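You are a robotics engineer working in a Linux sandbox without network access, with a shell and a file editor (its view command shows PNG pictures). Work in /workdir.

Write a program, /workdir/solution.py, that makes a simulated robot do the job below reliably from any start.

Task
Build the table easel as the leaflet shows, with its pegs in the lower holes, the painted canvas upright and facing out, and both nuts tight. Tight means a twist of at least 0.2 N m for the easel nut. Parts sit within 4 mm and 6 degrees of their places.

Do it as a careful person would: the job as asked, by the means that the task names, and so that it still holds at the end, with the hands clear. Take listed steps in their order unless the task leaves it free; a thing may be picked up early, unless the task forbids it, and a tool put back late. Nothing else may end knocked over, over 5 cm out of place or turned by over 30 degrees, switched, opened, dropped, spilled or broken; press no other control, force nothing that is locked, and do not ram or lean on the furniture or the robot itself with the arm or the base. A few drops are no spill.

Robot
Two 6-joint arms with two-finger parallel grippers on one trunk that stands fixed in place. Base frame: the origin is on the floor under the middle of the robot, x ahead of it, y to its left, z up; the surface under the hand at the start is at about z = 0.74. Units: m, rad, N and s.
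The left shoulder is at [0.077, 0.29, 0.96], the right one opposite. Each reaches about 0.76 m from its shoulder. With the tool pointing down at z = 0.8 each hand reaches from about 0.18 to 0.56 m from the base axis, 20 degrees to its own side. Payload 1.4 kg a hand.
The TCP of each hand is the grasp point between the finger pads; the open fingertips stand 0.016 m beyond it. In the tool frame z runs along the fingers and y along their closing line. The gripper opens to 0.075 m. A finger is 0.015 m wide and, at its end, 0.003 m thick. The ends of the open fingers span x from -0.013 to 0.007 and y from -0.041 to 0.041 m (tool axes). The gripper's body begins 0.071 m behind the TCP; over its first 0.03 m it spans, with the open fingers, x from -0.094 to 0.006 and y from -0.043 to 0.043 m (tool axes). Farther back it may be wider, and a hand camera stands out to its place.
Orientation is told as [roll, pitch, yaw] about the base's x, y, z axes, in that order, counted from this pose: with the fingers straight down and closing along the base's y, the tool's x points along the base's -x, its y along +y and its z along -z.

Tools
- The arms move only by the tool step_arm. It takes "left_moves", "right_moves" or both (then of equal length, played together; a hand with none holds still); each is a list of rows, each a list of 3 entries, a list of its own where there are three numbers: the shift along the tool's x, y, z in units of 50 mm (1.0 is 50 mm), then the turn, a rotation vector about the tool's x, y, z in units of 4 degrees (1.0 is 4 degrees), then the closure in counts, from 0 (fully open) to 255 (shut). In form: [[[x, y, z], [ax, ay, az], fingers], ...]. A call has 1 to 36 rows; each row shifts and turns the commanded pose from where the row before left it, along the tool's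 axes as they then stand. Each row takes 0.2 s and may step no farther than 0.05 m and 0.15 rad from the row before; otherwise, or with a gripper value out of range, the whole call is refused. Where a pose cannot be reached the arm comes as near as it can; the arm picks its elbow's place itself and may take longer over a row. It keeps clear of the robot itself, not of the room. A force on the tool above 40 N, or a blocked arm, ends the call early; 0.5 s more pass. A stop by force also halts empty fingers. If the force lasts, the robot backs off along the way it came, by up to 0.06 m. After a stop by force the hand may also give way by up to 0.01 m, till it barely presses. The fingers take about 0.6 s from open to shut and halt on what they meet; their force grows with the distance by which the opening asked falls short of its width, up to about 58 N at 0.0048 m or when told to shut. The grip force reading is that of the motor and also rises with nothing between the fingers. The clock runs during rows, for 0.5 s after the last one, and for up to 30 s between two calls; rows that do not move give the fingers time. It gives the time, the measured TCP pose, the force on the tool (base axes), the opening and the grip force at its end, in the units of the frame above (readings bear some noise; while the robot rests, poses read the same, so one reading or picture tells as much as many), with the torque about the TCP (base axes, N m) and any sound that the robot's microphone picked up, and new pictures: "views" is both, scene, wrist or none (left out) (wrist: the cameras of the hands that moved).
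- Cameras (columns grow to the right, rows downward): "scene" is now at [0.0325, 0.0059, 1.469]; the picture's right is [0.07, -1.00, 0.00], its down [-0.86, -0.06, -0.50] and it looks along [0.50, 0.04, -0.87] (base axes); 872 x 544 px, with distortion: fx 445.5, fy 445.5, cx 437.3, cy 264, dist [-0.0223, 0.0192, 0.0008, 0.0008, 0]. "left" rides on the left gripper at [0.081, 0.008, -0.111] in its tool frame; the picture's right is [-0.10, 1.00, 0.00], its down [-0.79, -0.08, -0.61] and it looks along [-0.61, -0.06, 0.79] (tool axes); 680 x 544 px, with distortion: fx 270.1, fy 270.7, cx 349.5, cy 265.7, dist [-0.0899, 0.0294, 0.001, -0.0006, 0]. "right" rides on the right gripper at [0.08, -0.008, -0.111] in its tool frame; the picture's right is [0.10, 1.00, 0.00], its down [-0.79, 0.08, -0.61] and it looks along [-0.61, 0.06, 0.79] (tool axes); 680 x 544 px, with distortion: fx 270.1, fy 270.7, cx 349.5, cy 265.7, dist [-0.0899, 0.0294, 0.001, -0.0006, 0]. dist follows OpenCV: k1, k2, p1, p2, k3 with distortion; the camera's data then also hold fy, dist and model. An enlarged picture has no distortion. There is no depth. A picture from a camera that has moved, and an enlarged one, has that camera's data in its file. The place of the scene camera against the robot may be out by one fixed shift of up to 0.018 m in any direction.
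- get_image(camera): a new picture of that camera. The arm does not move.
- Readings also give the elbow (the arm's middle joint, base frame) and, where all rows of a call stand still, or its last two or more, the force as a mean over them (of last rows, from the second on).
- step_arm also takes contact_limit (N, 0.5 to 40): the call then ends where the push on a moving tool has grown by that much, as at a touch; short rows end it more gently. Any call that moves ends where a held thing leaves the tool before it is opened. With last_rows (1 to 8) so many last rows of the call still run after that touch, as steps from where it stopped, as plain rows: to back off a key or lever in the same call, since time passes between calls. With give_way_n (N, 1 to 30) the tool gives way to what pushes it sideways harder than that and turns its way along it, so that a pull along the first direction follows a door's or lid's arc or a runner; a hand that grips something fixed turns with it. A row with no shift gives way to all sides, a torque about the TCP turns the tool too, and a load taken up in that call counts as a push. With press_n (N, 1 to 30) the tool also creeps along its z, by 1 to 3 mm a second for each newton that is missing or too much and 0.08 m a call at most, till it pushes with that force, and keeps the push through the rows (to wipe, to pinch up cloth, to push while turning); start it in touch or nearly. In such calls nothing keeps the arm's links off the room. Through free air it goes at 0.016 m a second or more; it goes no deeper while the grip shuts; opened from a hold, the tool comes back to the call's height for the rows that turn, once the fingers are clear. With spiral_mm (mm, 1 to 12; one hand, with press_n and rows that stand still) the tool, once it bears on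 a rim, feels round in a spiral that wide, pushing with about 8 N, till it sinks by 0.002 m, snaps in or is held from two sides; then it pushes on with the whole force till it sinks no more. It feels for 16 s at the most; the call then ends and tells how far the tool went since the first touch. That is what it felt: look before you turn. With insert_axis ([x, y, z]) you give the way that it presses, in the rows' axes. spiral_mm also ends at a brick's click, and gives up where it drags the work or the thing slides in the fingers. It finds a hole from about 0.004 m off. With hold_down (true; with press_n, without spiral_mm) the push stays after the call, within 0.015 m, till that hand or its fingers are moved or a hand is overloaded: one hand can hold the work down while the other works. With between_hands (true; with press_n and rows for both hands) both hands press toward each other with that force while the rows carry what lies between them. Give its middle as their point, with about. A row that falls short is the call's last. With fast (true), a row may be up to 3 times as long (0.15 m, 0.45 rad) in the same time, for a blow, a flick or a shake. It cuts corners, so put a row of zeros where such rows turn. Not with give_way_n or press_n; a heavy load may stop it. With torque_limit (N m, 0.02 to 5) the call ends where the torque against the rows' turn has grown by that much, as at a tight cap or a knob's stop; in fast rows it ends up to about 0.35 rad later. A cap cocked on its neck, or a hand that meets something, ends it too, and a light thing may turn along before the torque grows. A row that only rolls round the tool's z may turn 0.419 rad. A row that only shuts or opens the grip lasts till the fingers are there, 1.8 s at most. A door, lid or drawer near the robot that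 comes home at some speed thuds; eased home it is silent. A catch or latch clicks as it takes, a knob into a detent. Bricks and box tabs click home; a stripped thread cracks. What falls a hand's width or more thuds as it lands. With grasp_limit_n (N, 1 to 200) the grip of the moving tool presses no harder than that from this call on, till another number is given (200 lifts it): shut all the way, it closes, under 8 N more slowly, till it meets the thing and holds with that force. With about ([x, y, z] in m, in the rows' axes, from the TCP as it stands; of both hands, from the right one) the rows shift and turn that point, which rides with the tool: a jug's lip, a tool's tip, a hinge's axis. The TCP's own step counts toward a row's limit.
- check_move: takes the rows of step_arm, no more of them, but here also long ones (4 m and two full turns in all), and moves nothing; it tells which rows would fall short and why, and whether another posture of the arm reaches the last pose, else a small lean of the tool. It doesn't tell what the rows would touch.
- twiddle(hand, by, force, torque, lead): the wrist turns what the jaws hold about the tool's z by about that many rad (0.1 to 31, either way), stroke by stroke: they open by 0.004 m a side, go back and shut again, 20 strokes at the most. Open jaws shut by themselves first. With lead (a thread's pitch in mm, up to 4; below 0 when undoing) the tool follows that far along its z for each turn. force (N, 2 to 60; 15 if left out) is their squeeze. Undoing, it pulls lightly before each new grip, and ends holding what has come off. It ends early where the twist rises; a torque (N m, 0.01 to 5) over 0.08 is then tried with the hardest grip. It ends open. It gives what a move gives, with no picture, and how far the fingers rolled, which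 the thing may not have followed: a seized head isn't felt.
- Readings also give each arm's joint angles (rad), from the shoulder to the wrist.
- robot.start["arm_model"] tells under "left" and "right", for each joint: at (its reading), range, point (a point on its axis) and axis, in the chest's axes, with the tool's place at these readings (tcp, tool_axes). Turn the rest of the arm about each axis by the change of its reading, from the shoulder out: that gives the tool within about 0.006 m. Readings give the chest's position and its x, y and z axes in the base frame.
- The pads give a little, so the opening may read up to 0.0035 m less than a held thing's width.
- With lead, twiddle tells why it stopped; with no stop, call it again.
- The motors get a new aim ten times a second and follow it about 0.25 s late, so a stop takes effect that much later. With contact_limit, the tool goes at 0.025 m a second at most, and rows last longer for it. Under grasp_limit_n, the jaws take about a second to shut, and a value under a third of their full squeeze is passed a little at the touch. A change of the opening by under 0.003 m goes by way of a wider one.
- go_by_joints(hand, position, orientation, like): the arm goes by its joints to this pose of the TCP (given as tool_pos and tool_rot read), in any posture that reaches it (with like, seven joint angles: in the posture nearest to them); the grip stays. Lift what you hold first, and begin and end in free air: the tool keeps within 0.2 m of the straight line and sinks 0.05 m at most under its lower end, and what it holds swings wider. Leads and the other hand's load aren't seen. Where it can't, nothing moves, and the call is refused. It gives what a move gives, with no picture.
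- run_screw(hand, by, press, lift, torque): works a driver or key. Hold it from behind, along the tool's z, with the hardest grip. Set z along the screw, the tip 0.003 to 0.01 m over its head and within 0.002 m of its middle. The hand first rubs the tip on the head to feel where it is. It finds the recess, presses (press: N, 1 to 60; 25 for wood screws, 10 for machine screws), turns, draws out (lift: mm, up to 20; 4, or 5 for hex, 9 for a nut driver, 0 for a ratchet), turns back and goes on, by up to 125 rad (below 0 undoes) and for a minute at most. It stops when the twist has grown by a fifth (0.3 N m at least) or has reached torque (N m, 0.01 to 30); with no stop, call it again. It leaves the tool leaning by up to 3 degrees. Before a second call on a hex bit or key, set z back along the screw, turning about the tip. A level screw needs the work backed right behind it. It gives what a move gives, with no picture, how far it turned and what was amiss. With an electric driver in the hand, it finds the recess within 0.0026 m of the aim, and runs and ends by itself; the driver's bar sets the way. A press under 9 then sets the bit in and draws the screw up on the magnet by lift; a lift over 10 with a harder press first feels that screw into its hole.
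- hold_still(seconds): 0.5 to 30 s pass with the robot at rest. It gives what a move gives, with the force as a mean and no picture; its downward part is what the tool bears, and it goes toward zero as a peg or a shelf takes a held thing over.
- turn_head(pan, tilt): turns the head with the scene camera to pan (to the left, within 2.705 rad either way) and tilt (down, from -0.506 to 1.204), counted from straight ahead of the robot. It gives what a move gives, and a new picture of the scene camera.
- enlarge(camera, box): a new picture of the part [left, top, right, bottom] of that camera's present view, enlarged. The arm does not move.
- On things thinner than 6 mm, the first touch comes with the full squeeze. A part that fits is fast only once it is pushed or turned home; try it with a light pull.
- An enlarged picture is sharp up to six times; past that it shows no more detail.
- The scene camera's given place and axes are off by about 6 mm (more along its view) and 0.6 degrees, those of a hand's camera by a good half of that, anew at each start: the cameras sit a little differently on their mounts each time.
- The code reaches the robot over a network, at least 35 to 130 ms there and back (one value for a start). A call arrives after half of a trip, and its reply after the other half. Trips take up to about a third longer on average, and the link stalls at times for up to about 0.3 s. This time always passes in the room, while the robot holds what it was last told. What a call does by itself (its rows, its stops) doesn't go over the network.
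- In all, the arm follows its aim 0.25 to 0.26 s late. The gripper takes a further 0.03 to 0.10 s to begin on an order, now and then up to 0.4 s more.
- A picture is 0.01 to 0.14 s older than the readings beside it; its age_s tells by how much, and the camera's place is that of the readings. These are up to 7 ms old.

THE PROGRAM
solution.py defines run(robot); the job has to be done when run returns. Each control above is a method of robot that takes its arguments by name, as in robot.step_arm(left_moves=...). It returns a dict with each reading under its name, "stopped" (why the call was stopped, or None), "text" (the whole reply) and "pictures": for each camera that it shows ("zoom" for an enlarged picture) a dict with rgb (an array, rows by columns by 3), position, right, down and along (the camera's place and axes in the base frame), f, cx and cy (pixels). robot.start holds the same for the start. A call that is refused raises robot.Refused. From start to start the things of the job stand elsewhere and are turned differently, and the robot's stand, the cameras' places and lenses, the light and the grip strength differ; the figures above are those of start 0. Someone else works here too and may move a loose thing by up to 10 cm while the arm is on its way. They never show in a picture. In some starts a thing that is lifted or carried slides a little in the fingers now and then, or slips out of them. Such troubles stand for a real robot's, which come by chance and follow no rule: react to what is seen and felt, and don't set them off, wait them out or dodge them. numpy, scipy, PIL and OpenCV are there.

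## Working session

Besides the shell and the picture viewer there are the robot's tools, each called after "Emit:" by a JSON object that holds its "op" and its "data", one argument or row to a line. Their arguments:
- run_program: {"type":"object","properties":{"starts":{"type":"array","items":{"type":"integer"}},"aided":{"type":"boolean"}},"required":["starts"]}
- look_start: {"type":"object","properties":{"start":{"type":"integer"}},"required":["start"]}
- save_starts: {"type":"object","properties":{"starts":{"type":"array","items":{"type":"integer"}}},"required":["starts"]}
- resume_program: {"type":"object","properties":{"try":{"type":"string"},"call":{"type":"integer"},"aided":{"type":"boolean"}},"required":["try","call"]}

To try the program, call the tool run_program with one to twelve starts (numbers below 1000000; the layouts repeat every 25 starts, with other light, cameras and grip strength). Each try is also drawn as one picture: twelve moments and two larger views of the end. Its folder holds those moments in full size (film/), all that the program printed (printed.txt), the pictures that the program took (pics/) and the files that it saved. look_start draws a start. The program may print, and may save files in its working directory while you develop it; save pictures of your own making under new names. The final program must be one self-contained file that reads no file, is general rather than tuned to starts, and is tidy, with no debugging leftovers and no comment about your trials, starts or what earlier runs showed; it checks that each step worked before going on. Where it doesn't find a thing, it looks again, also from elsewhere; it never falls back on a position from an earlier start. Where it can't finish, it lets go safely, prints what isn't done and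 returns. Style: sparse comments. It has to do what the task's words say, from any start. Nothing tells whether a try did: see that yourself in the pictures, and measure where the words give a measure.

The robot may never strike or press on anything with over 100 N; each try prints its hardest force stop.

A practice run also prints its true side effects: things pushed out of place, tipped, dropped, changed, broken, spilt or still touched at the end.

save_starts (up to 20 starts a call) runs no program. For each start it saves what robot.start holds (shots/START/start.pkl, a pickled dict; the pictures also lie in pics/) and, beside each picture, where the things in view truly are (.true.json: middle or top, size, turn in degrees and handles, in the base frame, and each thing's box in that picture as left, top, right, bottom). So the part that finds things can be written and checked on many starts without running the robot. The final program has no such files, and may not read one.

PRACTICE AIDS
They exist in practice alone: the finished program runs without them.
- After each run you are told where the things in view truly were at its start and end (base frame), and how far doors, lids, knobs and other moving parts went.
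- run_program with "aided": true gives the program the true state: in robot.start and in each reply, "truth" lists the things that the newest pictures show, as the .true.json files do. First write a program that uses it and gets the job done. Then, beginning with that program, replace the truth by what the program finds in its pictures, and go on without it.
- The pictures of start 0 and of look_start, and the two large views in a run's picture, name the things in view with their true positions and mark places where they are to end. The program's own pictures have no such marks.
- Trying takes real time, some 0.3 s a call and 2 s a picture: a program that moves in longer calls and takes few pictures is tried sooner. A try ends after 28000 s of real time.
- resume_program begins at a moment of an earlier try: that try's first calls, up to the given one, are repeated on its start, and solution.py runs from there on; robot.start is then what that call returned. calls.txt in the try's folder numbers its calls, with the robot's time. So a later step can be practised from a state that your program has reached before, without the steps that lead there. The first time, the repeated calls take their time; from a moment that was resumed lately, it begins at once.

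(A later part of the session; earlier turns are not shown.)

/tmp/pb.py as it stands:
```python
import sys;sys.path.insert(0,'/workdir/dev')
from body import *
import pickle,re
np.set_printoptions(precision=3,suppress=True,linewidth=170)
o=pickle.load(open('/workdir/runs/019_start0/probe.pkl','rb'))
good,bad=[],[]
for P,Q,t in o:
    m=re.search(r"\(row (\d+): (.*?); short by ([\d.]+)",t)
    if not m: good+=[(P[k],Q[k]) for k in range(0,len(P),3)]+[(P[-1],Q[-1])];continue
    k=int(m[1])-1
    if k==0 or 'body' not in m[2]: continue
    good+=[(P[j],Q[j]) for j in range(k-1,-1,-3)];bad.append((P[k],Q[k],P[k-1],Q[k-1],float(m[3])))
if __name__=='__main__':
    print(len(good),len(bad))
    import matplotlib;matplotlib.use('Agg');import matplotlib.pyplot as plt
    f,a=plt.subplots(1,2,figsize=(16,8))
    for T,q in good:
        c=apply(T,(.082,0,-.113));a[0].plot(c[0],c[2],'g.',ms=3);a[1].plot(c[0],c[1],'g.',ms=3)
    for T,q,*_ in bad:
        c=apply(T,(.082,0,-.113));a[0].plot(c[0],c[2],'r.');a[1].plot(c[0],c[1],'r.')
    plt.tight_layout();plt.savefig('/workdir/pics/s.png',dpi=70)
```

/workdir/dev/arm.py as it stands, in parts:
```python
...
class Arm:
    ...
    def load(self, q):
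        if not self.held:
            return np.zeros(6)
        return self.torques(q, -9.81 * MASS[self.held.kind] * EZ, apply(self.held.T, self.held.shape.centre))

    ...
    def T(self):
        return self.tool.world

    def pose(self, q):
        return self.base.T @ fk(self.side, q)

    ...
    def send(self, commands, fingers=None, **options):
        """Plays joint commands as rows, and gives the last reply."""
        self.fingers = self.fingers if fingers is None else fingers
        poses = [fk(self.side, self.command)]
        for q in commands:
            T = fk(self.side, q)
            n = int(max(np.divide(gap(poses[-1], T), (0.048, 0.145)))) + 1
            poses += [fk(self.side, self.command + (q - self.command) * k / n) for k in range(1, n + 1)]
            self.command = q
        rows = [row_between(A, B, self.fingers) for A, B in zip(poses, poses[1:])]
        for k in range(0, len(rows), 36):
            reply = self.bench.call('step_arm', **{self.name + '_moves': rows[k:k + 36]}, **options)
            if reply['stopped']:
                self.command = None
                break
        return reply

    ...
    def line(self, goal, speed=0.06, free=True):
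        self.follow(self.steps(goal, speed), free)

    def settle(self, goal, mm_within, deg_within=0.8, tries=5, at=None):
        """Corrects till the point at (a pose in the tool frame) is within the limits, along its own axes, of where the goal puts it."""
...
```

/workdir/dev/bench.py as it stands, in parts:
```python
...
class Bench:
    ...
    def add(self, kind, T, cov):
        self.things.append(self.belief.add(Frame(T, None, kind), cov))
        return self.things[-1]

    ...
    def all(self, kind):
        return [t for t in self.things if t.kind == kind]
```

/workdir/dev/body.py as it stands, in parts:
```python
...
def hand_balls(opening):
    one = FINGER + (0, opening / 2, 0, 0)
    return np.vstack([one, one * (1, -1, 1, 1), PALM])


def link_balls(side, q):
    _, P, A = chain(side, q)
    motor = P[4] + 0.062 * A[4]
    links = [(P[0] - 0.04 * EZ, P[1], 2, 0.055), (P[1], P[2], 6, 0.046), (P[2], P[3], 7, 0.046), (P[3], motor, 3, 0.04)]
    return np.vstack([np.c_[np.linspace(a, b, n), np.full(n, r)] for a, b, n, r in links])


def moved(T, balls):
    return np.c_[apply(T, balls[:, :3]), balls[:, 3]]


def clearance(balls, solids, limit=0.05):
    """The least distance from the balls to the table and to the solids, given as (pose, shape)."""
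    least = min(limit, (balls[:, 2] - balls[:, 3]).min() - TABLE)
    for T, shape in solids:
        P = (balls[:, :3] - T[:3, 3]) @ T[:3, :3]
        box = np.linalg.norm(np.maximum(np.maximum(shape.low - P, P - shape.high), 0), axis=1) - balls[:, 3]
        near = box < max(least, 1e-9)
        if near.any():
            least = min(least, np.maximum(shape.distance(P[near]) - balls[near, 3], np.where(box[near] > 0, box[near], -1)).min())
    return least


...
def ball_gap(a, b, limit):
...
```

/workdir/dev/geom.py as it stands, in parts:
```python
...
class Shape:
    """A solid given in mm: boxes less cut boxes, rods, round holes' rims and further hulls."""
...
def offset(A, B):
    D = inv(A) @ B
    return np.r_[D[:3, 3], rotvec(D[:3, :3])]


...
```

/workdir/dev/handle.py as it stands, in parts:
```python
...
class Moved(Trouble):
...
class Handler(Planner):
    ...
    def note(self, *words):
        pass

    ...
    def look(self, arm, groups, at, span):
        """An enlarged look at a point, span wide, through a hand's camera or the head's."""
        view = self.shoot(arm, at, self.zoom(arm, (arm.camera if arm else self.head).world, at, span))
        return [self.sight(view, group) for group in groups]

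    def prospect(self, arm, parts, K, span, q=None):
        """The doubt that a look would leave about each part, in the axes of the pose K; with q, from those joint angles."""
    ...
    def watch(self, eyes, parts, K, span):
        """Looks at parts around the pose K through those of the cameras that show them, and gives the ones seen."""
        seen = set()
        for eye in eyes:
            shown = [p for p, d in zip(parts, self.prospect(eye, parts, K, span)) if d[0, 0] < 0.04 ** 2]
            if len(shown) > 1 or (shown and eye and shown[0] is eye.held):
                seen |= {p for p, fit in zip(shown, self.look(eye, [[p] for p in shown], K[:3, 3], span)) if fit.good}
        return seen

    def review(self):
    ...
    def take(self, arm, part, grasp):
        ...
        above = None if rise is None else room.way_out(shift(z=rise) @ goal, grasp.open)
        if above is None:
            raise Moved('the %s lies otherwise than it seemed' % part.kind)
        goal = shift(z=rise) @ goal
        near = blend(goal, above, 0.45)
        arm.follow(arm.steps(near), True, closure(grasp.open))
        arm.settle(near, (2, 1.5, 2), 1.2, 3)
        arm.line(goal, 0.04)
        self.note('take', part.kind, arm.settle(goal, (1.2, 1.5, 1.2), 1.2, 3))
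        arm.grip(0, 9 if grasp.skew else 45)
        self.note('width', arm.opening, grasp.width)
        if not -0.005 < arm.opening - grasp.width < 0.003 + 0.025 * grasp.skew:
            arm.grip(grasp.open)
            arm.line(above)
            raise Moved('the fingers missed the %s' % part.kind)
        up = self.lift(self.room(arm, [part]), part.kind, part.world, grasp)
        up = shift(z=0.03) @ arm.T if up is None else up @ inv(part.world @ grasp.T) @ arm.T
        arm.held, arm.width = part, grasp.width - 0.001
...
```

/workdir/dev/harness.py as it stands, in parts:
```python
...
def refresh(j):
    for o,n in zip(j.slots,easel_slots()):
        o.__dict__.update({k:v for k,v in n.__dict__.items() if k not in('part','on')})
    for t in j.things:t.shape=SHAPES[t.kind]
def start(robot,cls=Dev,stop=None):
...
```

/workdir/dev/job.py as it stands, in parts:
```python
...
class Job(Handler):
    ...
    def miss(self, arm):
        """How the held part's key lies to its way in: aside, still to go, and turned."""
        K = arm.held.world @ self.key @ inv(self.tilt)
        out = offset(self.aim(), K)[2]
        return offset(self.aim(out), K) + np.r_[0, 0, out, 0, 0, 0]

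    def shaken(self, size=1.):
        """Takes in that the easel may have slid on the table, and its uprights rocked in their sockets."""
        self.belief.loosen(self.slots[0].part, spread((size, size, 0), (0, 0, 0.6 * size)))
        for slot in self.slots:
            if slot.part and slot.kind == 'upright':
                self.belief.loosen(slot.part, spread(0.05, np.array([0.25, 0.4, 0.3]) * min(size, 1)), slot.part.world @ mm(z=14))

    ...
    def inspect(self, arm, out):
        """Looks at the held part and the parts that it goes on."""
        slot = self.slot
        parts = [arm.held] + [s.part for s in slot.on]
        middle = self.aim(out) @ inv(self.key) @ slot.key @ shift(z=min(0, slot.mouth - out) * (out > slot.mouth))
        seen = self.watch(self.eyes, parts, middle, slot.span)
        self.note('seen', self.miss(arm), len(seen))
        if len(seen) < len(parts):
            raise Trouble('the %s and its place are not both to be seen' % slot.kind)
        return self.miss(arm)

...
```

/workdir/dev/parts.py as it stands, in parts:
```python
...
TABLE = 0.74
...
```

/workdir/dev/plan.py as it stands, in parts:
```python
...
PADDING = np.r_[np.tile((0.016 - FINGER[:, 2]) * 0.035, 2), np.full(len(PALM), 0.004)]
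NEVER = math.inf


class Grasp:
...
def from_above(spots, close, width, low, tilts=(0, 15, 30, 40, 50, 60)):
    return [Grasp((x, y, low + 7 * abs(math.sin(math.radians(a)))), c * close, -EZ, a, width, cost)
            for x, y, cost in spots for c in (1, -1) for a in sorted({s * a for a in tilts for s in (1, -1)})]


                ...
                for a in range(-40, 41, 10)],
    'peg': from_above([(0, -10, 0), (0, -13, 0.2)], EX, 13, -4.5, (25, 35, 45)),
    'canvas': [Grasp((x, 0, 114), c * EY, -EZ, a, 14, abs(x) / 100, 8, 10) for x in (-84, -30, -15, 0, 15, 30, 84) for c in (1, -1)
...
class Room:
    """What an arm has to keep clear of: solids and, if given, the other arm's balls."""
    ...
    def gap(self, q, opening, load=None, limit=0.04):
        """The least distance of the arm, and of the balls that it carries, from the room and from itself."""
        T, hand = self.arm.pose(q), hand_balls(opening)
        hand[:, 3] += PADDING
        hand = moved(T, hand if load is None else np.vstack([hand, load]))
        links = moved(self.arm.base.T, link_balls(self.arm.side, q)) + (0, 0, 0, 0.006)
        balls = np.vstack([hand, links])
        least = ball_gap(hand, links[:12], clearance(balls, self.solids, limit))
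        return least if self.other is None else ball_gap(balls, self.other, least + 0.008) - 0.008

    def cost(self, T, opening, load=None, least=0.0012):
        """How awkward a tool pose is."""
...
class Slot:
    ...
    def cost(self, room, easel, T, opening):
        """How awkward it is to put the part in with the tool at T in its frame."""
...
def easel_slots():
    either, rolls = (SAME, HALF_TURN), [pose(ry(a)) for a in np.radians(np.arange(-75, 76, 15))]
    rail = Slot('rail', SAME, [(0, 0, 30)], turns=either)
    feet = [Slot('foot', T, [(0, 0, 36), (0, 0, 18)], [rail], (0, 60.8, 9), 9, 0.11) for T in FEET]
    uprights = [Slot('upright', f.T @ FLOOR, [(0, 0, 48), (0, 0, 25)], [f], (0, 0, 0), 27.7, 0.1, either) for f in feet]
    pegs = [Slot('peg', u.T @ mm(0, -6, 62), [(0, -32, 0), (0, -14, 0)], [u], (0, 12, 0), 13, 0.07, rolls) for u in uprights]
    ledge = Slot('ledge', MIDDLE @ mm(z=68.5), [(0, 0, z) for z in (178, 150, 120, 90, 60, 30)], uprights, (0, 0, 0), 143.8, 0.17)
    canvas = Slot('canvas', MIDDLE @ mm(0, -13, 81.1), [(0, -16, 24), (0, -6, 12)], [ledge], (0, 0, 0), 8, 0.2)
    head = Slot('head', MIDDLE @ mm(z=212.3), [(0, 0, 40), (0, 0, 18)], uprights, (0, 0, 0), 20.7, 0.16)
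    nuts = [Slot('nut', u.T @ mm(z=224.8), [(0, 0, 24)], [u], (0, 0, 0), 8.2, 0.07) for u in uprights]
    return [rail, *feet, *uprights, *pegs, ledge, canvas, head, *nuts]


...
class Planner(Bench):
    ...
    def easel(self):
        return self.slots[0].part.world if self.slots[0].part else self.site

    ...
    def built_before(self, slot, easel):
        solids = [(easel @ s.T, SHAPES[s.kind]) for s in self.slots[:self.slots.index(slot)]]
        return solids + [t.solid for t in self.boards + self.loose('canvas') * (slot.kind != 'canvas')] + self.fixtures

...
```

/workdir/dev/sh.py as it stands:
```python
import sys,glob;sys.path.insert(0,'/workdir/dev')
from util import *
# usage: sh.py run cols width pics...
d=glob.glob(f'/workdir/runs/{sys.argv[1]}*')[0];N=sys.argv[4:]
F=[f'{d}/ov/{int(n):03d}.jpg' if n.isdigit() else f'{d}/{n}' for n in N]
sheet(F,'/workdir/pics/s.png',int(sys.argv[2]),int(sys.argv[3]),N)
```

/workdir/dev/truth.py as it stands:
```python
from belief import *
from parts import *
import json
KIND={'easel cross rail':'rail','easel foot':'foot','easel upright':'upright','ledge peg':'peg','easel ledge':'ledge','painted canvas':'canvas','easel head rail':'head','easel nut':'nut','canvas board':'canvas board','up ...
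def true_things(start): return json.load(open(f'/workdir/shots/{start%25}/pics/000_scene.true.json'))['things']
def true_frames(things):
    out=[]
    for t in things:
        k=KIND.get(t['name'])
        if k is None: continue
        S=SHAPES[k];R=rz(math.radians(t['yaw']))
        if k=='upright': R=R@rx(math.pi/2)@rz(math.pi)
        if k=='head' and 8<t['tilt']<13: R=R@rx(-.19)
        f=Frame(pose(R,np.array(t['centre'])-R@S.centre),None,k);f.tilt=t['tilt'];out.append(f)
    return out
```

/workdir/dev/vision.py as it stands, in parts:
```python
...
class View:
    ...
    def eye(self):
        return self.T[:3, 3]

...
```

View /workdir/pics/s.png

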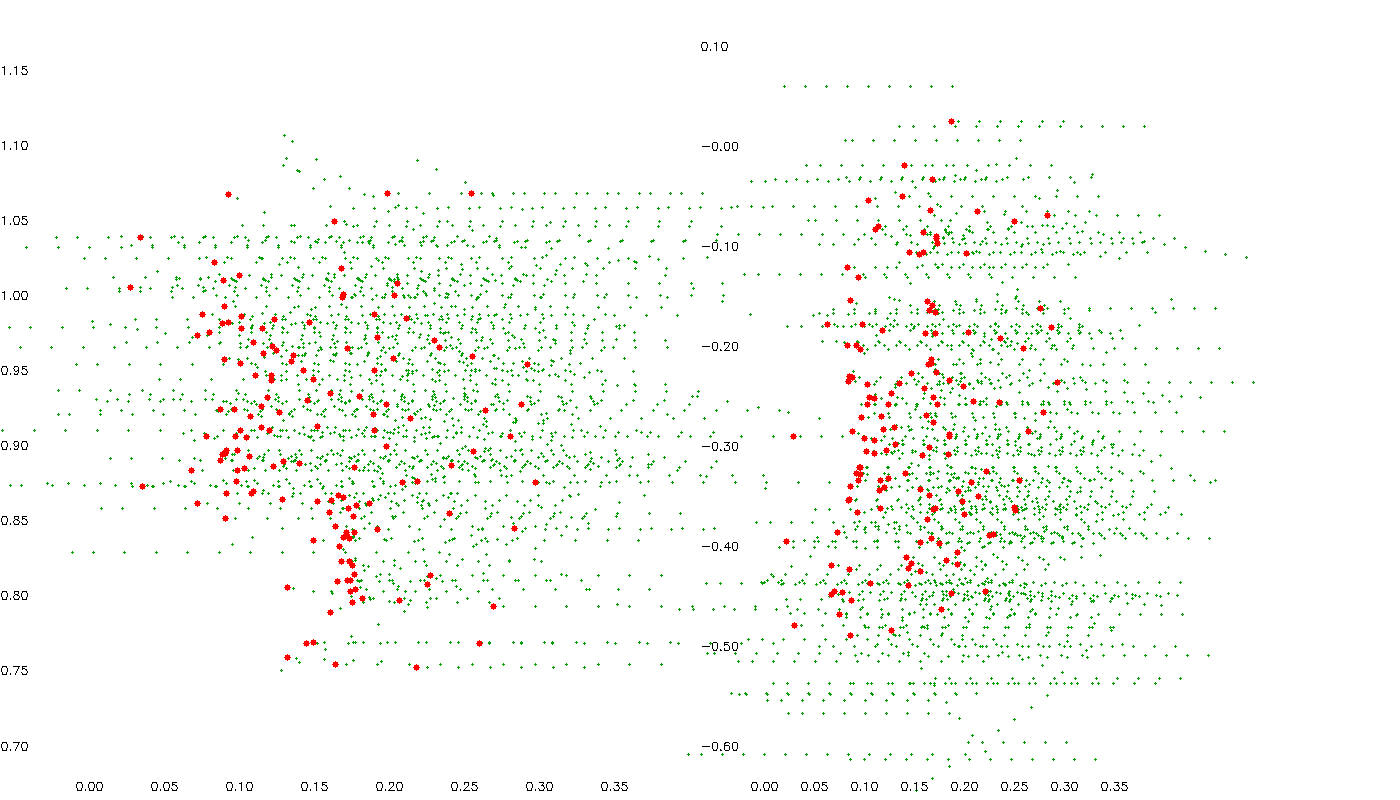

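```bash
cd /workdir; export OMP_NUM_THREADS=1; cat > /tmp/pb3.py <<'E'
import sys;sys.path.insert(0,'/tmp')
from pb import *
from scipy.optimize import minimize
H=hand_balls(.075)
def prep(L):return np.array([np.vstack([moved(T,H),link_balls(-1,q)[8:]]) for T,q,*_ in L])
G,B=prep(good),prep(bad)
def selfgap(L):return np.array([ball_gap(moved(T,H),link_balls(-1,q)[:12],.1) for T,q,*_ in L])
sg,sb=selfgap(good),selfgap(bad)
def gaps(A,p):
    x1,y1,z0,z1,r,cx=p
    d=np.maximum(np.stack([A[...,0]-x1,np.abs(A[...,1])-y1,np.maximum(z0-A[...,2],A[...,2]-z1)],-1),0)
    plate=(np.linalg.norm(d,axis=-1)-A[...,3]).min(1)
    post=(np.hypot(np.maximum(np.hypot(A[...,0]-cx,A[...,1]+.3)-r,0),np.maximum(np.maximum(A[...,2]-.92,z1-A[...,2]),0))-A[...,3]).min(1)
    return plate,post
def loss(p):
    g=np.minimum(*gaps(G,p));b=np.minimum(*gaps(B,p))
    b=np.where(sb<0,np.minimum(b,0),b)
    return np.minimum(np.maximum(-g,0),.01).sum()*.5+np.minimum(np.maximum(b,0),.02).sum()
p=minimize(loss,[.15,.4,.8,.845,.04,.06],method='Powell',options=dict(xtol=1e-3)).x;print(p,loss(p))
pg,og=gaps(G,p);pb_,ob=gaps(B,p)
print('good: self<0',(sg<0).sum(),np.sort(sg)[:12]*1e3,'plate',np.sort(pg)[:12]*1e3,'post',np.sort(og)[:12]*1e3)
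m=np.minimum(np.minimum(pb_,ob),sb)
for k in np.argsort(-m)[:16]:print(np.array([pb_[k],ob[k],sb[k]])*1e3,bad[k][1],bad[k][0][:3,3],bad[k][4])
print(np.sort(m)*1e3)
E
python /tmp/pb3.py
```

```text
[ 0.165  0.426  0.794  0.854 -3.078  0.06 ] 0.1559628221196795
good: self<0 52 [-14.574 -14.169 -13.041 -12.866 -12.732 -12.513 -12.29  -12.035 -11.959 -11.332 -10.719 -10.542] plate [-12.101  -9.792  -8.762  -7.593  -7.386  -7.321  -7.275  -5.908  -5.178  -4.375  -4.329  -3.369] post [3037.851 3038.031 3038.481 3038.969 3039.183 3039.266 3039.347 3039.645 3039.76  3040.192 3040.338 3040.35 ]
[   6.133 3125.024  100.   ] [ 0.969  0.224  0.618 -1.248  0.385 -0.443] [0.185 0.023 0.856] 0.003
[   5.97  3192.011   93.781] [-1.285  0.508  0.644 -0.77   0.402  0.824] [ 0.146 -0.468  0.78 ] 0.004
[  16.198 3051.717    5.488] [-0.929 -0.439  1.271 -1.132  0.773 -0.506] [ 0.245 -0.328  0.877] 0.007
[   4.635 3196.564   95.347] [-1.155  0.529  0.824 -1.184  0.572 -0.655] [ 0.243 -0.435  0.771] 0.005
[   4.519 3225.559   94.169] [ 1.082  0.67   1.016 -2.843  0.125  0.35 ] [0.252 0.073 0.782] 0.004
[   4.225 3053.858   41.035] [ 1.315 -0.102  0.805 -0.543 -0.034  0.804] [ 0.134 -0.164  0.879] 0.004
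[   2.612 3152.11    55.23 ] [-1.067  0.335  0.729 -0.76   0.562 -0.343] [ 0.234 -0.406  0.839] 0.006
[   2.576 3216.101   90.682] [ 0.923  0.622  0.555 -0.705 -0.342  0.875] [ 0.25  -0.195  0.789] 0.003
[  39.471 3053.028    2.127] [-0.337 -0.682  1.216 -1.208 -0.658 -0.181] [ 0.21  -0.454  0.9  ] 0.003
[   1.968 3088.173   93.537] [ 0.796  0.08   1.19  -1.721  0.05   0.99 ] [ 0.259 -0.138  0.779] 0.006
[  50.177 3048.781    1.627] [ 0.8   -0.721  1.179 -1.172 -0.401 -0.22 ] [ 0.247 -0.188  0.901] 0.004
[   1.183 3236.723   94.232] [ 0.933  0.729  0.525 -0.784 -1.268 -1.05 ] [ 0.32  -0.197  0.81 ] 0.004
[   1.161 3108.216   70.988] [-0.138  0.158  1.231 -1.543 -0.797 -1.721] [ 0.251 -0.416  0.773] 0.004
[   0.992 3192.392   61.065] [-0.249  0.824  1.007 -1.912  1.243 -0.676] [ 0.278 -0.184  0.783] 0.006
[   0.928 3154.244   70.215] [-0.59   0.344  0.938 -0.836  0.666  1.956] [ 0.226 -0.326  0.776] 0.004
[   0.314 3101.32    66.429] [-0.276  0.131  1.081 -1.067  0.353  1.594] [ 0.221 -0.329  0.771] 0.004
[-20.028 -19.021 -18.485 -18.291 -18.175 -17.361 -16.64  -15.706 -15.478 -15.28  -14.998 -14.656 -14.482 -14.275 -14.196 -14.194 -13.987 -12.927 -12.409 -12.361 -12.349
 -12.101 -12.    -12.    -11.94  -11.681 -11.539 -11.471 -11.456 -11.375 -10.492 -10.492 -10.395 -10.307  -9.792  -9.638  -9.244  -9.084  -8.802  -8.609  -8.384  -8.197
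  -7.722  -7.699  -7.491  -7.372  -7.321  -7.319  -7.202  -7.159  -6.983  -6.964  -6.556  -5.773  -5.677  -5.481  -5.359  -5.162  -4.945  -4.847  -4.725  -4.625  -4.423
  -4.412  -4.252  -4.252  -4.252  -4.252  -4.067  -3.845  -3.83   -3.788  -3.508  -3.472  -3.472  -3.45   -3.337  -3.307  -2.943  -2.923  -2.885  -2.866  -2.854  -2.836
  -2.827  -2.822  -2.77   -2.679  -2.578  -2.439  -2.425  -2.425  -2.364  -2.172  -2.172  -2.172  -2.172  -2.138  -2.022  -1.984  -1.966  -1.952  -1.749  -1.702  -1.566
  -1.548  -1.485  -1.47   -1.381  -1.016  -0.895  -0.823  -0.596  -0.409  -0.216  -0.101  -0.075  -0.06   -0.002  -0.      0.      0.039   0.07    0.087   0.31    0.314
   0.928   0.992   1.161   1.183   1.627   1.968   2.127   2.576   2.612   4.225   4.519   4.635   5.488   5.97    6.133]
```

```bash
cd /workdir/dev; export OMP_NUM_THREADS=1 OPENBLAS_NUM_THREADS=1; python - <<'E'
import re
s=open('body.py').read()
s=s.replace('''def clearance(balls, solids, limit=0.05):
    """The least distance from the balls to the table and to the solids, given as (pose, shape)."""
    least = min(limit, (balls[:, 2] - balls[:, 3]).min() - TABLE)
''','''def clearance(balls, solids, limit=0.05, floor=TABLE):
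    """The least distance from the balls to the floor and to the solids, given as (pose, shape)."""
    least = min(limit, (balls[:, 2] - balls[:, 3]).min() - floor)
''')
open('body.py','w').write(s)
s=open('plan.py').read()
s=s.replace('''        T, hand = self.arm.pose(q), hand_balls(opening)
        hand[:, 3] += PADDING
        hand = moved(T, hand if load is None else np.vstack([hand, load]))
        links = moved(self.arm.base.T, link_balls(self.arm.side, q)) + (0, 0, 0, 0.006)
        balls = np.vstack([hand, links])
        least = ball_gap(hand, links[:12], clearance(balls, self.solids, limit))
''','''        arm, own = self.arm, hand_balls(opening)
        own[:, 3] += PADDING
        own = own if load is None else np.vstack([own, load])
        hand = moved(arm.pose(q), own)
        links = moved(arm.base.T, link_balls(arm.side, q)) + (0, 0, 0, 0.006)
        balls = np.vstack([hand, links])
        least = ball_gap(hand, links[:12], clearance(balls, self.solids, limit))
        if hand[:, 0].min() < 0.26:
            least = clearance(np.vstack([moved(fk(arm.side, q - arm.zero.q), own), links[10:]]), [PLATE], least, 0)
''')
s=s.replace('''NEVER = math.inf
''','''NEVER = math.inf
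PLATE = (SAME, Shape([(-300, 170, -431, 431, 788, 860)]))
''')
open('plan.py','w').write(s)
s=open('arm.py').read()
s=s.replace('''            if reply['stopped']:
                self.command = None
                break
''','''            if 'out of reach' in reply['text']:
                reply['stopped'] = reply['stopped'] or 'out of reach'
            if reply['stopped']:
                self.command = None
                break
''')
open('arm.py','w').write(s)
E
cat > /tmp/q1.py <<'E'
import sys;sys.path.insert(0,'/workdir/dev')
from harness import *
import plan
j=pickle.load(open('/workdir/runs/018_start5/ck_238.pkl','rb'));refresh(j)
print([a.zero.q for a in j.arms],[offset(np.eye(4),a.base.T) for a in j.arms])
print([t.middle for t in j.all('peg')],j.easel[:3,3])
for slot in j.slots[5:7]:
  for arm in j.arms:
    room=Room(arm,j.built_before(slot,j.easel))
    for g in from_above([(0,-13,0)],EX,13,-4.5,(0,15,25,35,45,60,75)):
        ok=[int(a) for a in range(-180,180,15) if slot.cost(room,j.easel,pose(ry(math.radians(a)))@g.T,g.open-.004)<NEVER]
        if ok:print(arm.name,'x',g.T[:3,0],'z',g.T[:3,2],ok)
from truth import *
for n in range(12):
    print(n,[t['centre'][:2] for t in true_things(n) if t['name']=='ledge peg'])
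E
python /tmp/q1.py
```

```text
[array([-0.0112,  0.0069,  0.006 ,  0.0425,  0.0542,  0.0178]), array([ 0.0111,  0.0037, -0.0026, -0.0188, -0.0367,  0.0413])] [array([ 0.0357, -0.0024, -0.0002, -0.0049, -0.0182, -0.0002]), array([ 0.015 ,  0.0096, -0.0003,  0.0014, -0.0135,  0.0002])]
[array([ 0.3218, -0.2696,  0.7523]), array([ 0.322 , -0.3251,  0.7524])] [0.3975 0.066  0.74  ]
left x [0.     0.9659 0.2588] z [ 0.      0.2588 -0.9659] [-30]
right x [0.     0.9659 0.2588] z [ 0.      0.2588 -0.9659] [-30]
right x [0.     0.9063 0.4226] z [ 0.      0.4226 -0.9063] [-30, -15]
right x [0.     0.8192 0.5736] z [ 0.      0.5736 -0.8192] [-75, -30, -15, 15]
right x [0.     0.7071 0.7071] z [ 0.      0.7071 -0.7071] [-90, -75, -60, -45, -30, -15, 0, 15]
right x [0.    0.5   0.866] z [ 0.     0.866 -0.5  ] [-105, -90, -75, -60, -45, -30, -15, 0]
right x [ 0.     -0.2588 -0.9659] z [ 0.      0.9659 -0.2588] [-15, 0, 15, 30]
right x [ 0.    -0.5   -0.866] z [ 0.     0.866 -0.5  ] [-90, -75, -60, -45, -30, -15, 0, 15]
right x [ 0.     -0.7071 -0.7071] z [ 0.      0.7071 -0.7071] [-45, -30, 0]
left x [0.     0.9659 0.2588] z [ 0.      0.2588 -0.9659] [-60, -45, -30]
left x [0.     0.9063 0.4226] z [ 0.      0.4226 -0.9063] [-45, -30]
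right x [0.     0.9659 0.2588] z [ 0.      0.2588 -0.9659] [-60, -45, -30]
right x [0.     0.9063 0.4226] z [ 0.      0.4226 -0.9063] [-60, -45, -30, -15, 15, 30]
right x [0.     0.8192 0.5736] z [ 0.      0.5736 -0.8192] [-60, -45, -30, -15, 15, 30]
right x [0.     0.7071 0.7071] z [ 0.      0.7071 -0.7071] [-60, -45, -30, -15, 0, 15, 30]
right x [0.    0.5   0.866] z [ 0.     0.866 -0.5  ] [-75, -60, -45, -30, -15, 0, 15, 30, 45]
right x [0.     0.2588 0.9659] z [ 0.      0.9659 -0.2588] [-105, -90, -75, -60, -45, -30, -15, 0, 15]
right x [ 0.     -0.2588 -0.9659] z [ 0.      0.9659 -0.2588] [-75, -60, -45, -30, -15, 0, 15, 30, 45]
right x [ 0.    -0.5   -0.866] z [ 0.     0.866 -0.5  ] [-60, -45, -30, -15, 0, 15, 30, 45]
right x [ 0.     -0.7071 -0.7071] z [ 0.      0.7071 -0.7071] [-60, -45, -30, 0, 30]
right x [ 0.     -0.8192 -0.5736] z [ 0.      0.5736 -0.8192] [-60, -45]
0 [[0.377, -0.238], [0.376, -0.293]]
1 [[0.344, -0.276], [0.345, -0.331]]
2 [[0.36, -0.295], [0.363, -0.35]]
3 [[0.367, -0.224], [0.367, -0.279]]
4 [[0.313, -0.272], [0.309, -0.326]]
5 [[0.317, -0.274], [0.317, -0.329]]
6 [[0.417, -0.375], [0.417, -0.43]]
7 [[0.382, -0.316], [0.381, -0.371]]
8 [[0.367, -0.325], [0.367, -0.38]]
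9 [[0.417, -0.375], [0.417, -0.43]]
10 [[0.467, -0.275], [0.467, -0.33]]
11 [[0.467, -0.225], [0.467, -0.28]]
```

```bash
cd /workdir/dev; python - <<'E'
s=open('plan.py').read()
s=s.replace("EX, 13, -4.5, (25, 35, 45))","EX, 13, -4.5, (0, 15, 25, 35, 42, 50))")
s=s.replace("np.radians(np.arange(-75, 76, 15))]","np.radians(np.arange(-75, 46, 15))]")
open('plan.py','w').write(s)
s=open('handle.py').read()
s=s.replace('''        self.note('take', part.kind, arm.settle(goal, (1.2, 1.5, 1.2), 1.2, 3))
''','''        miss = arm.settle(goal, (1.2, 1.5, 1.2), 1.2, 3)
        self.note('take', part.kind, miss)
        if np.abs(miss[:3]).max() > 0.004:
            arm.line(above)
            raise Moved('the fingers did not get around the %s' % part.kind)
''')
open('handle.py','w').write(s)
E
echo "018_start5 238" > resume.txt; cat > ../solution.py <<'E'
import sys;sys.path.insert(0,'/workdir/dev')
from harness import *
def run(robot):
    start(robot,stop='done ledge')
E
```

```text
(no output)
```

Emit:
{"op": "resume_program", "data": {
  "try": "018_start5",
  "call": 238
}}

```text
start 5: the program ran to its end; ended at 508 s after 45 calls; force stops 0; side effects: easel peg1 is still touched; picture: runs/020_start5/film.png
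truly, at the start (base frame, m): easel cross rail middle [0.496, 0.03, 0.749], turned 90.0 degrees; easel foot middle [0.317, 0.004, 0.766], turned 164.0 degrees; easel upright middle [0.328, 0.307, 0.76], turned -2.0 degrees; ledge peg middle [0.317, -0.274, 0.752], turned -90.0 degrees; easel foot middle [0.375, -0.195, 0.772], turned 70.0 degrees; easel upright middle [0.378, 0.306, 0.76], turned -2.0 degrees; ledge peg middle [0.317, -0.329, 0.752], turned -90.0 degrees; easel ledge middle [0.576, 0.379, 0.76], turned -170.0 degrees; painted canvas middle [0.548, -0.245, 0.81], turned -90.0 degrees; easel head rail middle [0.576, 0.123, 0.751], turned 87.0 degrees; easel nut middle [0.435, 0.047, 0.747], turned 119.0 degrees; easel nut middle [0.274, -0.394, 0.747], turned -92.0 degrees; canvas board middle [0.43, -0.245, 0.758], turned -90.0 degrees; upright board middle [0.453, 0.303, 0.747], turned -92.0 degrees
truly, at the end (base frame, m): easel cross rail middle [0.391, 0.061, 0.749], turned -168.0 degrees; easel foot middle [0.456, 0.037, 0.766], turned 11.0 degrees; easel upright middle [0.339, 0.013, 0.877], turned 11.0 degrees; ledge peg middle [0.457, 0.016, 0.826], turned 21.0 degrees; easel foot middle [0.339, 0.012, 0.766], turned 11.0 degrees; easel upright middle [0.451, 0.036, 0.877], turned 12.0 degrees; ledge peg middle [0.317, -0.331, 0.752], turned -89.0 degrees; easel ledge middle [0.576, 0.379, 0.76], turned -170.0 degrees; painted canvas middle [0.548, -0.245, 0.81], turned -90.0 degrees; easel head rail middle [0.576, 0.123, 0.751], turned 87.0 degrees; easel nut middle [0.427, 0.492, 0.747], turned 0.0 degrees; easel nut middle [0.274, -0.394, 0.747], turned -92.0 degrees; upright board middle [0.453, 0.303, 0.747], turned -92.0 degrees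; canvas board middle [0.43, -0.245, 0.758], turned -90.0 degrees; table easel leaflet middle [0.79, 0.025, 0.873], turned -92.0 degrees
^^^^^^^^^^^
  File "/workdir/dev/job.py", line 127, in inspect
    raise Trouble('the %s and its place are not both to be seen' % slot.kind)
arm.Trouble: the peg and its place are not both to be seen

end 283 508 s sim, 126 s real
```

```bash
cd /workdir/runs/020_start5; grep -v "^ *File\|^    " all.txt | grep -v " OK " | cut -c1-170| head -40; tail -32 all.txt | grep pic | cut -c1-120
```

```text
238 429s RESUMED 018_start5 238
238 429s aside peg right [ 0.3776 -0.4256  0.7465] -0.5236
245 452s take peg [0.5 0.2 0.3|-0.0 0.1 0.0]
247 454s width 0.0156 0.013
253 464s down [-1.1 -0.3 -0.6|-0.2 0.4 0.0]
257 467s MARK aside
257 467s fetch peg right 0.7307 9 [ 0.     -0.0112  0.0135] [ 0.      0.2588 -0.9659]
262 479s take peg [0.5 0.4 0.2|0.0 -0.0 0.1]
264 480s width 0.0119 0.013
266 482s turn 3 0.2583
266 482s MARK holds peg
268 488s vantage 37.24 6.294 17
271 498s MARK over peg
274 500s seen [-0.8 0.6 16.1|-0.3 -0.4 -0.0] 2
278 505s settle [0.5 1.2 -0.5|-0.0 0.1 0.2]
279 506s peck [-0.8 -0.7 8.2|-0.3 0.0 0.0]
281 506s   pic 83 peg BAD n10 q1.00 c0.8 [0.1 -0.8 -0.5|0.1 0.0 0.3]
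281 506s seen [0.2 -0.7 9.0|-0.4 -0.3 -0.8] 2
282 508s shove -1 0.5 0 [-3.3 -0.2 -1.9|-0.2 0.4 -0.6] [-1.1 -1.2  0.4]
283 508s   pic 84 peg BAD n9 q0.48 c1.7 [0.9 -0.5 -1.4|0.0 -0.0 0.0]
283 508s seen [-0.3 -0.8 0.1|-0.2 0.8 -1.9] 1
283 508s Traceback (most recent call last):
arm.Trouble: the peg and its place are not both to be seen

283 508s MARK failed
274 500s   pic 81 peg OK n21 q1.00 c4.1 [1.5 -2.7 -1.5|-0.3 -0.1 0.2]
274 500s   pic 81 upright OK n305 q0.89 c4.9 [0.9 -0.6 -0.4|-0.0 -0.1 -0.3]
280 506s   pic 82 peg OK n41 q1.00 c2.2 [1.0 -0.4 -1.5|-0.1 -0.0 -0.2]
280 506s   pic 82 upright OK n261 q0.81 c3.8 [-0.2 0.9 0.1|0.1 -0.9 0.4]
281 506s   pic 83 peg BAD n10 q1.00 c0.8 [0.1 -0.8 -0.5|0.1 0.0 0.3]
281 506s   pic 83 upright OK n306 q0.90 c5.0 [1.1 -0.8 -0.4|-0.0 -0.4 -0.5]
283 508s   pic 84 peg BAD n9 q0.48 c1.7 [0.9 -0.5 -1.4|0.0 -0.0 0.0]
283 508s   pic 84 upright OK n272 q0.87 c21.7 [-1.8 2.3 1.6|0.0 -1.7 -0.5]
```

```bash
cd /workdir; ls runs/020_start5/ov | tr '\n' ' '; python dev/sh.py 020 4 400 71 73 75 77 79 80 81 82 83 84 film/10_*.png film/11_*.png 2>&1 | tail -1; ls runs/020_start5/film
```

```text
070.jpg 071.jpg 072.jpg 073.jpg 074.jpg 075.jpg 076.jpg 077.jpg 078.jpg 079.jpg 080.jpg 081.jpg 082.jpg 083.jpg 084.jpg AttributeError: 'NoneType' object has no attribute 'shape'
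00_341s.png
01_359s.png
02_359s.png
03_379s.png
04_407s.png
05_429s.png
06_429s.png
07_452s.png
08_477s.png
09_503s.png
10_503s.png
11_508s.png
```

```bash
cd /workdir; python dev/sh.py 020 4 400 71 72 74 76 77 79 81 82 83 84 film/10_503s.png film/11_508s.png 2>&1 | tail -1
```

```text
(no output)
```

View /workdir/pics/s.png

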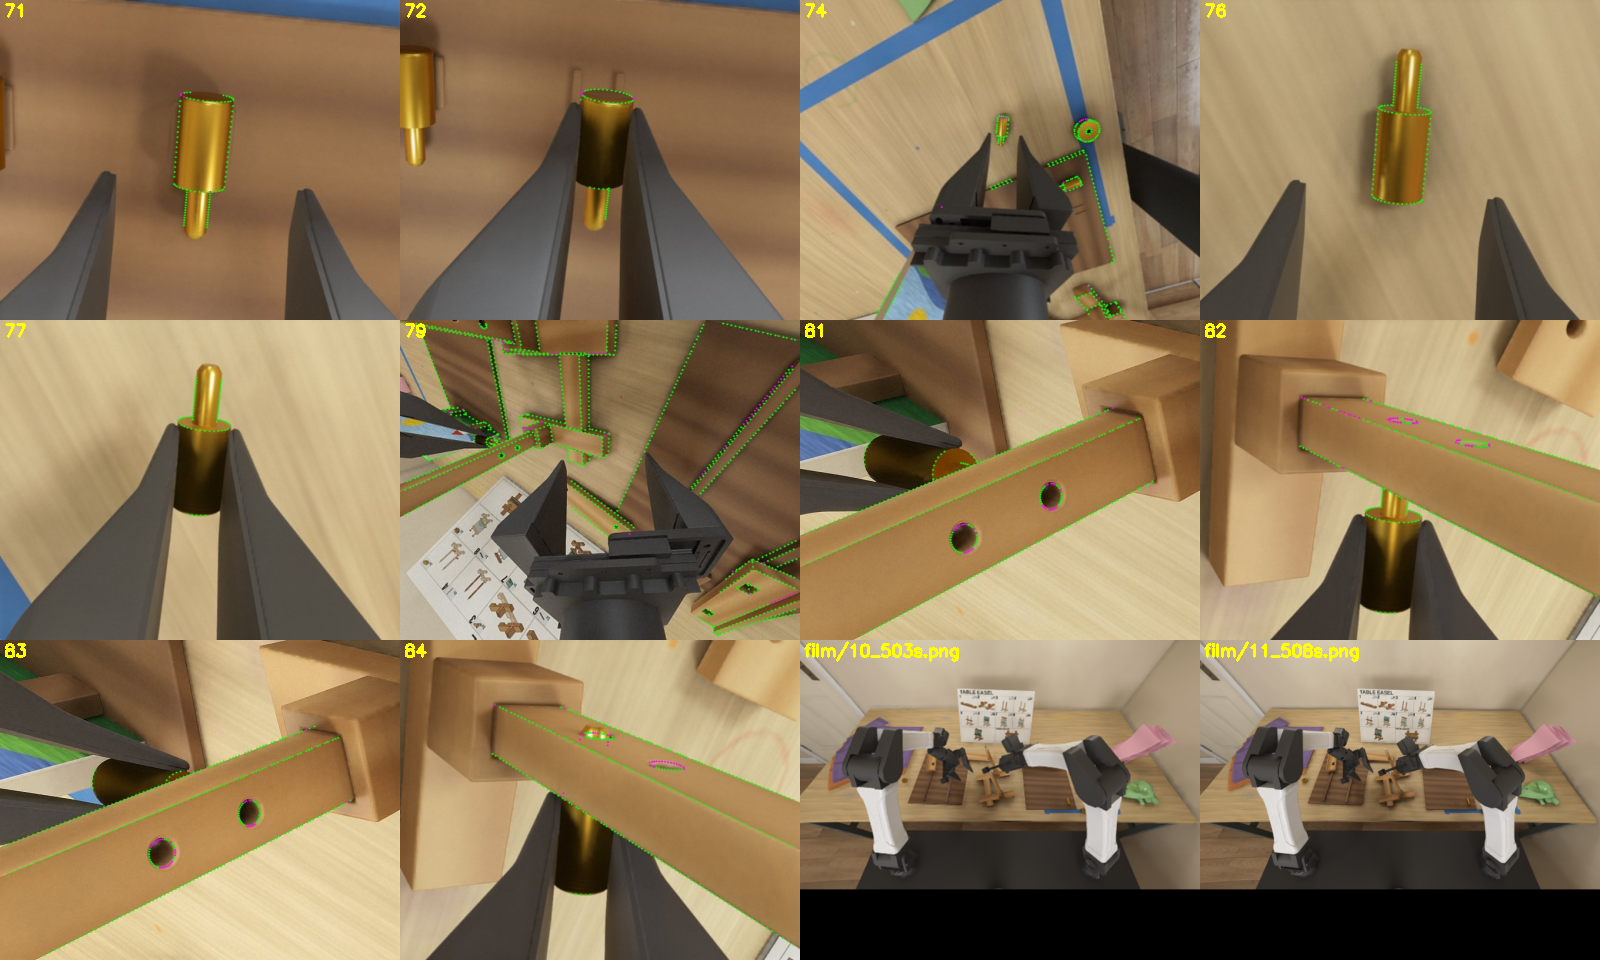

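```bash
cd /workdir/dev; python - <<'E'
s=open('plan.py').read()
s=s.replace("EX, 13, -4.5, (0, 15","EX, 13, -3.2, (0, 15")
open('plan.py','w').write(s)
s=open('handle.py').read()
s=s.replace('''        """Looks at parts around the pose K through those of the cameras that show them, and gives the ones seen."""
        seen = set()
        for eye in eyes:
            shown = [p for p, d in zip(parts, self.prospect(eye, parts, K, span)) if d[0, 0] < 0.04 ** 2]
            if len(shown) > 1 or (shown and eye and shown[0] is eye.held):
                seen |= {p for p, fit in zip(shown, self.look(eye, [[p] for p in shown], K[:3, 3], span)) if fit.good}
        return seen
''','''        """Looks at parts around the pose K through the cameras that show them; gives those seen, and those missed."""
        seen, missed = set(), set()
        for eye in eyes:
            shown = [p for p, d in zip(parts, self.prospect(eye, parts, K, span)) if d[0, 0] < 0.04 ** 2]
            if len(shown) > 1 or (shown and eye and eye.held):
                for part, fit in zip(shown, self.look(eye, [[p] for p in shown], K[:3, 3], span)):
                    (seen if fit.good else missed if fit.count > 20 else set()).add(part)
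        return seen, missed - seen
''')
open('handle.py','w').write(s)
s=open('job.py').read()
s=s.replace('''        seen = self.watch(self.eyes, parts, middle, slot.span)
        self.note('seen', self.miss(arm), len(seen))
        if len(seen) < len(parts):
''','''        seen, missed = self.watch(self.eyes, parts, middle, slot.span)
        self.note('seen', self.miss(arm), len(seen), len(missed))
        if missed or not seen >= set(parts[1:]):
''')
s=s.replace("np.array([0.25, 0.4, 0.3]) * min(size, 1))","np.array([0.25, 0.4, 0.3]) * size + (size > 1) * 0.5)")
open('job.py','w').write(s)
E
echo "020_start5 271" > resume.txt
```

```text
(no output)
```

Emit:
{"op": "resume_program", "data": {
  "try": "020_start5",
  "call": 271
}}

```text
start 5: the program ran to its end; ended at 612 s after 79 calls; force stops 0; side effects: easel peg2 is still touched; picture: runs/021_start5/film.png
truly, at the start (base frame, m): easel cross rail middle [0.496, 0.03, 0.749], turned 90.0 degrees; easel foot middle [0.317, 0.004, 0.766], turned 164.0 degrees; easel upright middle [0.328, 0.307, 0.76], turned -2.0 degrees; ledge peg middle [0.317, -0.274, 0.752], turned -90.0 degrees; easel foot middle [0.375, -0.195, 0.772], turned 70.0 degrees; easel upright middle [0.378, 0.306, 0.76], turned -2.0 degrees; ledge peg middle [0.317, -0.329, 0.752], turned -90.0 degrees; easel ledge middle [0.576, 0.379, 0.76], turned -170.0 degrees; painted canvas middle [0.548, -0.245, 0.81], turned -90.0 degrees; easel head rail middle [0.576, 0.123, 0.751], turned 87.0 degrees; easel nut middle [0.435, 0.047, 0.747], turned 119.0 degrees; easel nut middle [0.274, -0.394, 0.747], turned -92.0 degrees; canvas board middle [0.43, -0.245, 0.758], turned -90.0 degrees; upright board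 middle [0.453, 0.303, 0.747], turned -92.0 degrees
truly, at the end (base frame, m): easel cross rail middle [0.391, 0.071, 0.749], turned -176.0 degrees; easel foot middle [0.455, 0.038, 0.766], turned 6.0 degrees; easel upright middle [0.334, 0.03, 0.877], turned 5.0 degrees; ledge peg middle [0.457, 0.018, 0.825], turned 12.0 degrees; easel foot middle [0.334, 0.029, 0.766], turned 5.0 degrees; easel upright middle [0.455, 0.039, 0.877], turned 6.0 degrees; ledge peg middle [0.34, -0.004, 0.828], turned 36.0 degrees; easel ledge middle [0.576, 0.379, 0.76], turned -170.0 degrees; painted canvas middle [0.548, -0.245, 0.81], turned -90.0 degrees; easel head rail middle [0.576, 0.123, 0.751], turned 87.0 degrees; easel nut middle [0.427, 0.492, 0.747], turned 0.0 degrees; easel nut middle [0.274, -0.394, 0.747], turned -92.0 degrees; upright board middle [0.453, 0.303, 0.747], turned -92.0 degrees; canvas board middle [0.43, -0.245, 0.758], turned -90.0 degrees; table easel leaflet middle [0.79, 0.025, 0.873], turned -92.0 degrees
^^^^^^^^^^^
  File "/workdir/dev/job.py", line 127, in inspect
    raise Trouble('the %s and its place are not both to be seen' % slot.kind)
arm.Trouble: the peg and its place are not both to be seen

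end 350 611 s sim, 233 s real
```

```bash
cd /workdir/runs/021_start5; grep -v "^ *File\|^    " log.txt | cut -c1-170| head -50; tail -32 all.txt | grep pic | cut -c1-120; cd /workdir; L=$(ls runs/021_start5/ov | tail -8 | sed 's/.jpg//'); python dev/sh.py 021 4 400 $L
```

```text
271 498s RESUMED 020_start5 271
274 499s seen [-1.0 0.5 15.8|-0.2 -0.4 -0.0] 2 0
278 502s seen [0.4 1.4 14.6|0.2 0.0 0.2] 2 0
281 504s seen [-0.5 0.4 16.4|-0.1 0.2 -0.0] 2 0
285 509s settle [0.2 -0.0 0.6|-0.0 -0.1 -0.1]
286 510s peck [0.1 -0.5 6.8|0.0 0.1 -0.1]
287 510s seen [0.6 -0.5 7.3|0.0 -0.2 -0.1] 2 0
288 512s shove -1 0.5 0 [0.6 -0.3 -1.0|-0.1 -0.0 -0.2] [-1.4 -1.8 -0.4]
289 512s seen [0.1 -0.7 0.2|-0.1 0.1 -0.1] 1 0
290 513s shove 0 0 0 [0.3 -0.4 0.2|-0.0 -0.0 -0.1] [-0.1  1.2 -1. ]
294 517s placed [0.2 0.5 -0.3|-0.2 -0.1 0.2]
294 517s MARK done peg
294 517s aside peg right [ 0.3463 -0.2901  0.7525] -0.2618
300 537s take peg [0.3 -0.0 -0.8|-0.0 0.1 0.2]
302 539s width 0.0119 0.013
308 548s down [-1.7 -1.2 -0.1|-0.2 0.3 -0.1]
312 551s MARK aside
312 551s fetch peg right 0.2942 10 [ 0.     -0.0112  0.0148] [ 0.      0.2588 -0.9659]
318 564s take peg [0.1 -0.6 1.0|0.2 0.1 0.1]
320 566s width 0.0119 0.013
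322 567s turn 1 0.3432
322 567s MARK holds peg
325 578s vantage 9.3 6.289 20
328 589s MARK over peg
332 591s seen [1.0 0.5 15.7|-0.1 -0.3 -0.0] 2 0
336 596s settle [-0.5 -0.5 -0.4|-0.1 -0.0 -0.2]
337 598s peck [1.7 -2.9 10.9|-0.7 -0.9 -0.3]
338 601s shove 7.5 1.2 0.7 [-1.1 0.6 4.1|0.4 0.8 -0.2] [-0.7  0.4  1. ]
341 601s seen [0.1 -0.6 10.8|0.6 4.3 0.6] 2 0
345 606s settle [0.2 -0.2 0.2|0.2 -0.1 -0.2]
346 608s peck [2.3 -3.5 10.6|-0.7 -0.8 -0.3]
347 611s shove 7.5 1.2 0.7 [1.5 0.6 6.3|0.1 -0.0 -0.0] [ 0.1 -0.4  0.8]
350 611s seen [0.7 0.8 5.5|0.1 0.1 -0.1] 1 1
350 611s Traceback (most recent call last):
arm.Trouble: the peg and its place are not both to be seen

350 611s MARK failed
348 611s   pic 105 peg OK n36 q1.00 c5.0 [2.4 -0.7 -1.2|0.1 -0.0 0.1]
348 611s   pic 105 upright BAD n281 q0.23 c14.8 [1.7 -2.3 0.1|2.7 0.2 -0.2]
349 611s   pic 106 peg BAD n19 q0.62 c0.2 [0.8 0.1 -1.1|0.0 -0.0 -0.0]
349 611s   pic 106 upright BAD n210 q0.83 c28.0 [-2.9 9.5 0.9|-0.0 0.9 -3.2]
350 611s   pic 107 peg OK n17 q1.00 c7.3 [-1.4 -0.4 -0.1|0.1 0.0 0.1]
350 611s   pic 107 upright BAD n301 q0.93 c23.7 [-2.8 8.6 1.8|-0.5 0.8 -3.6]
```

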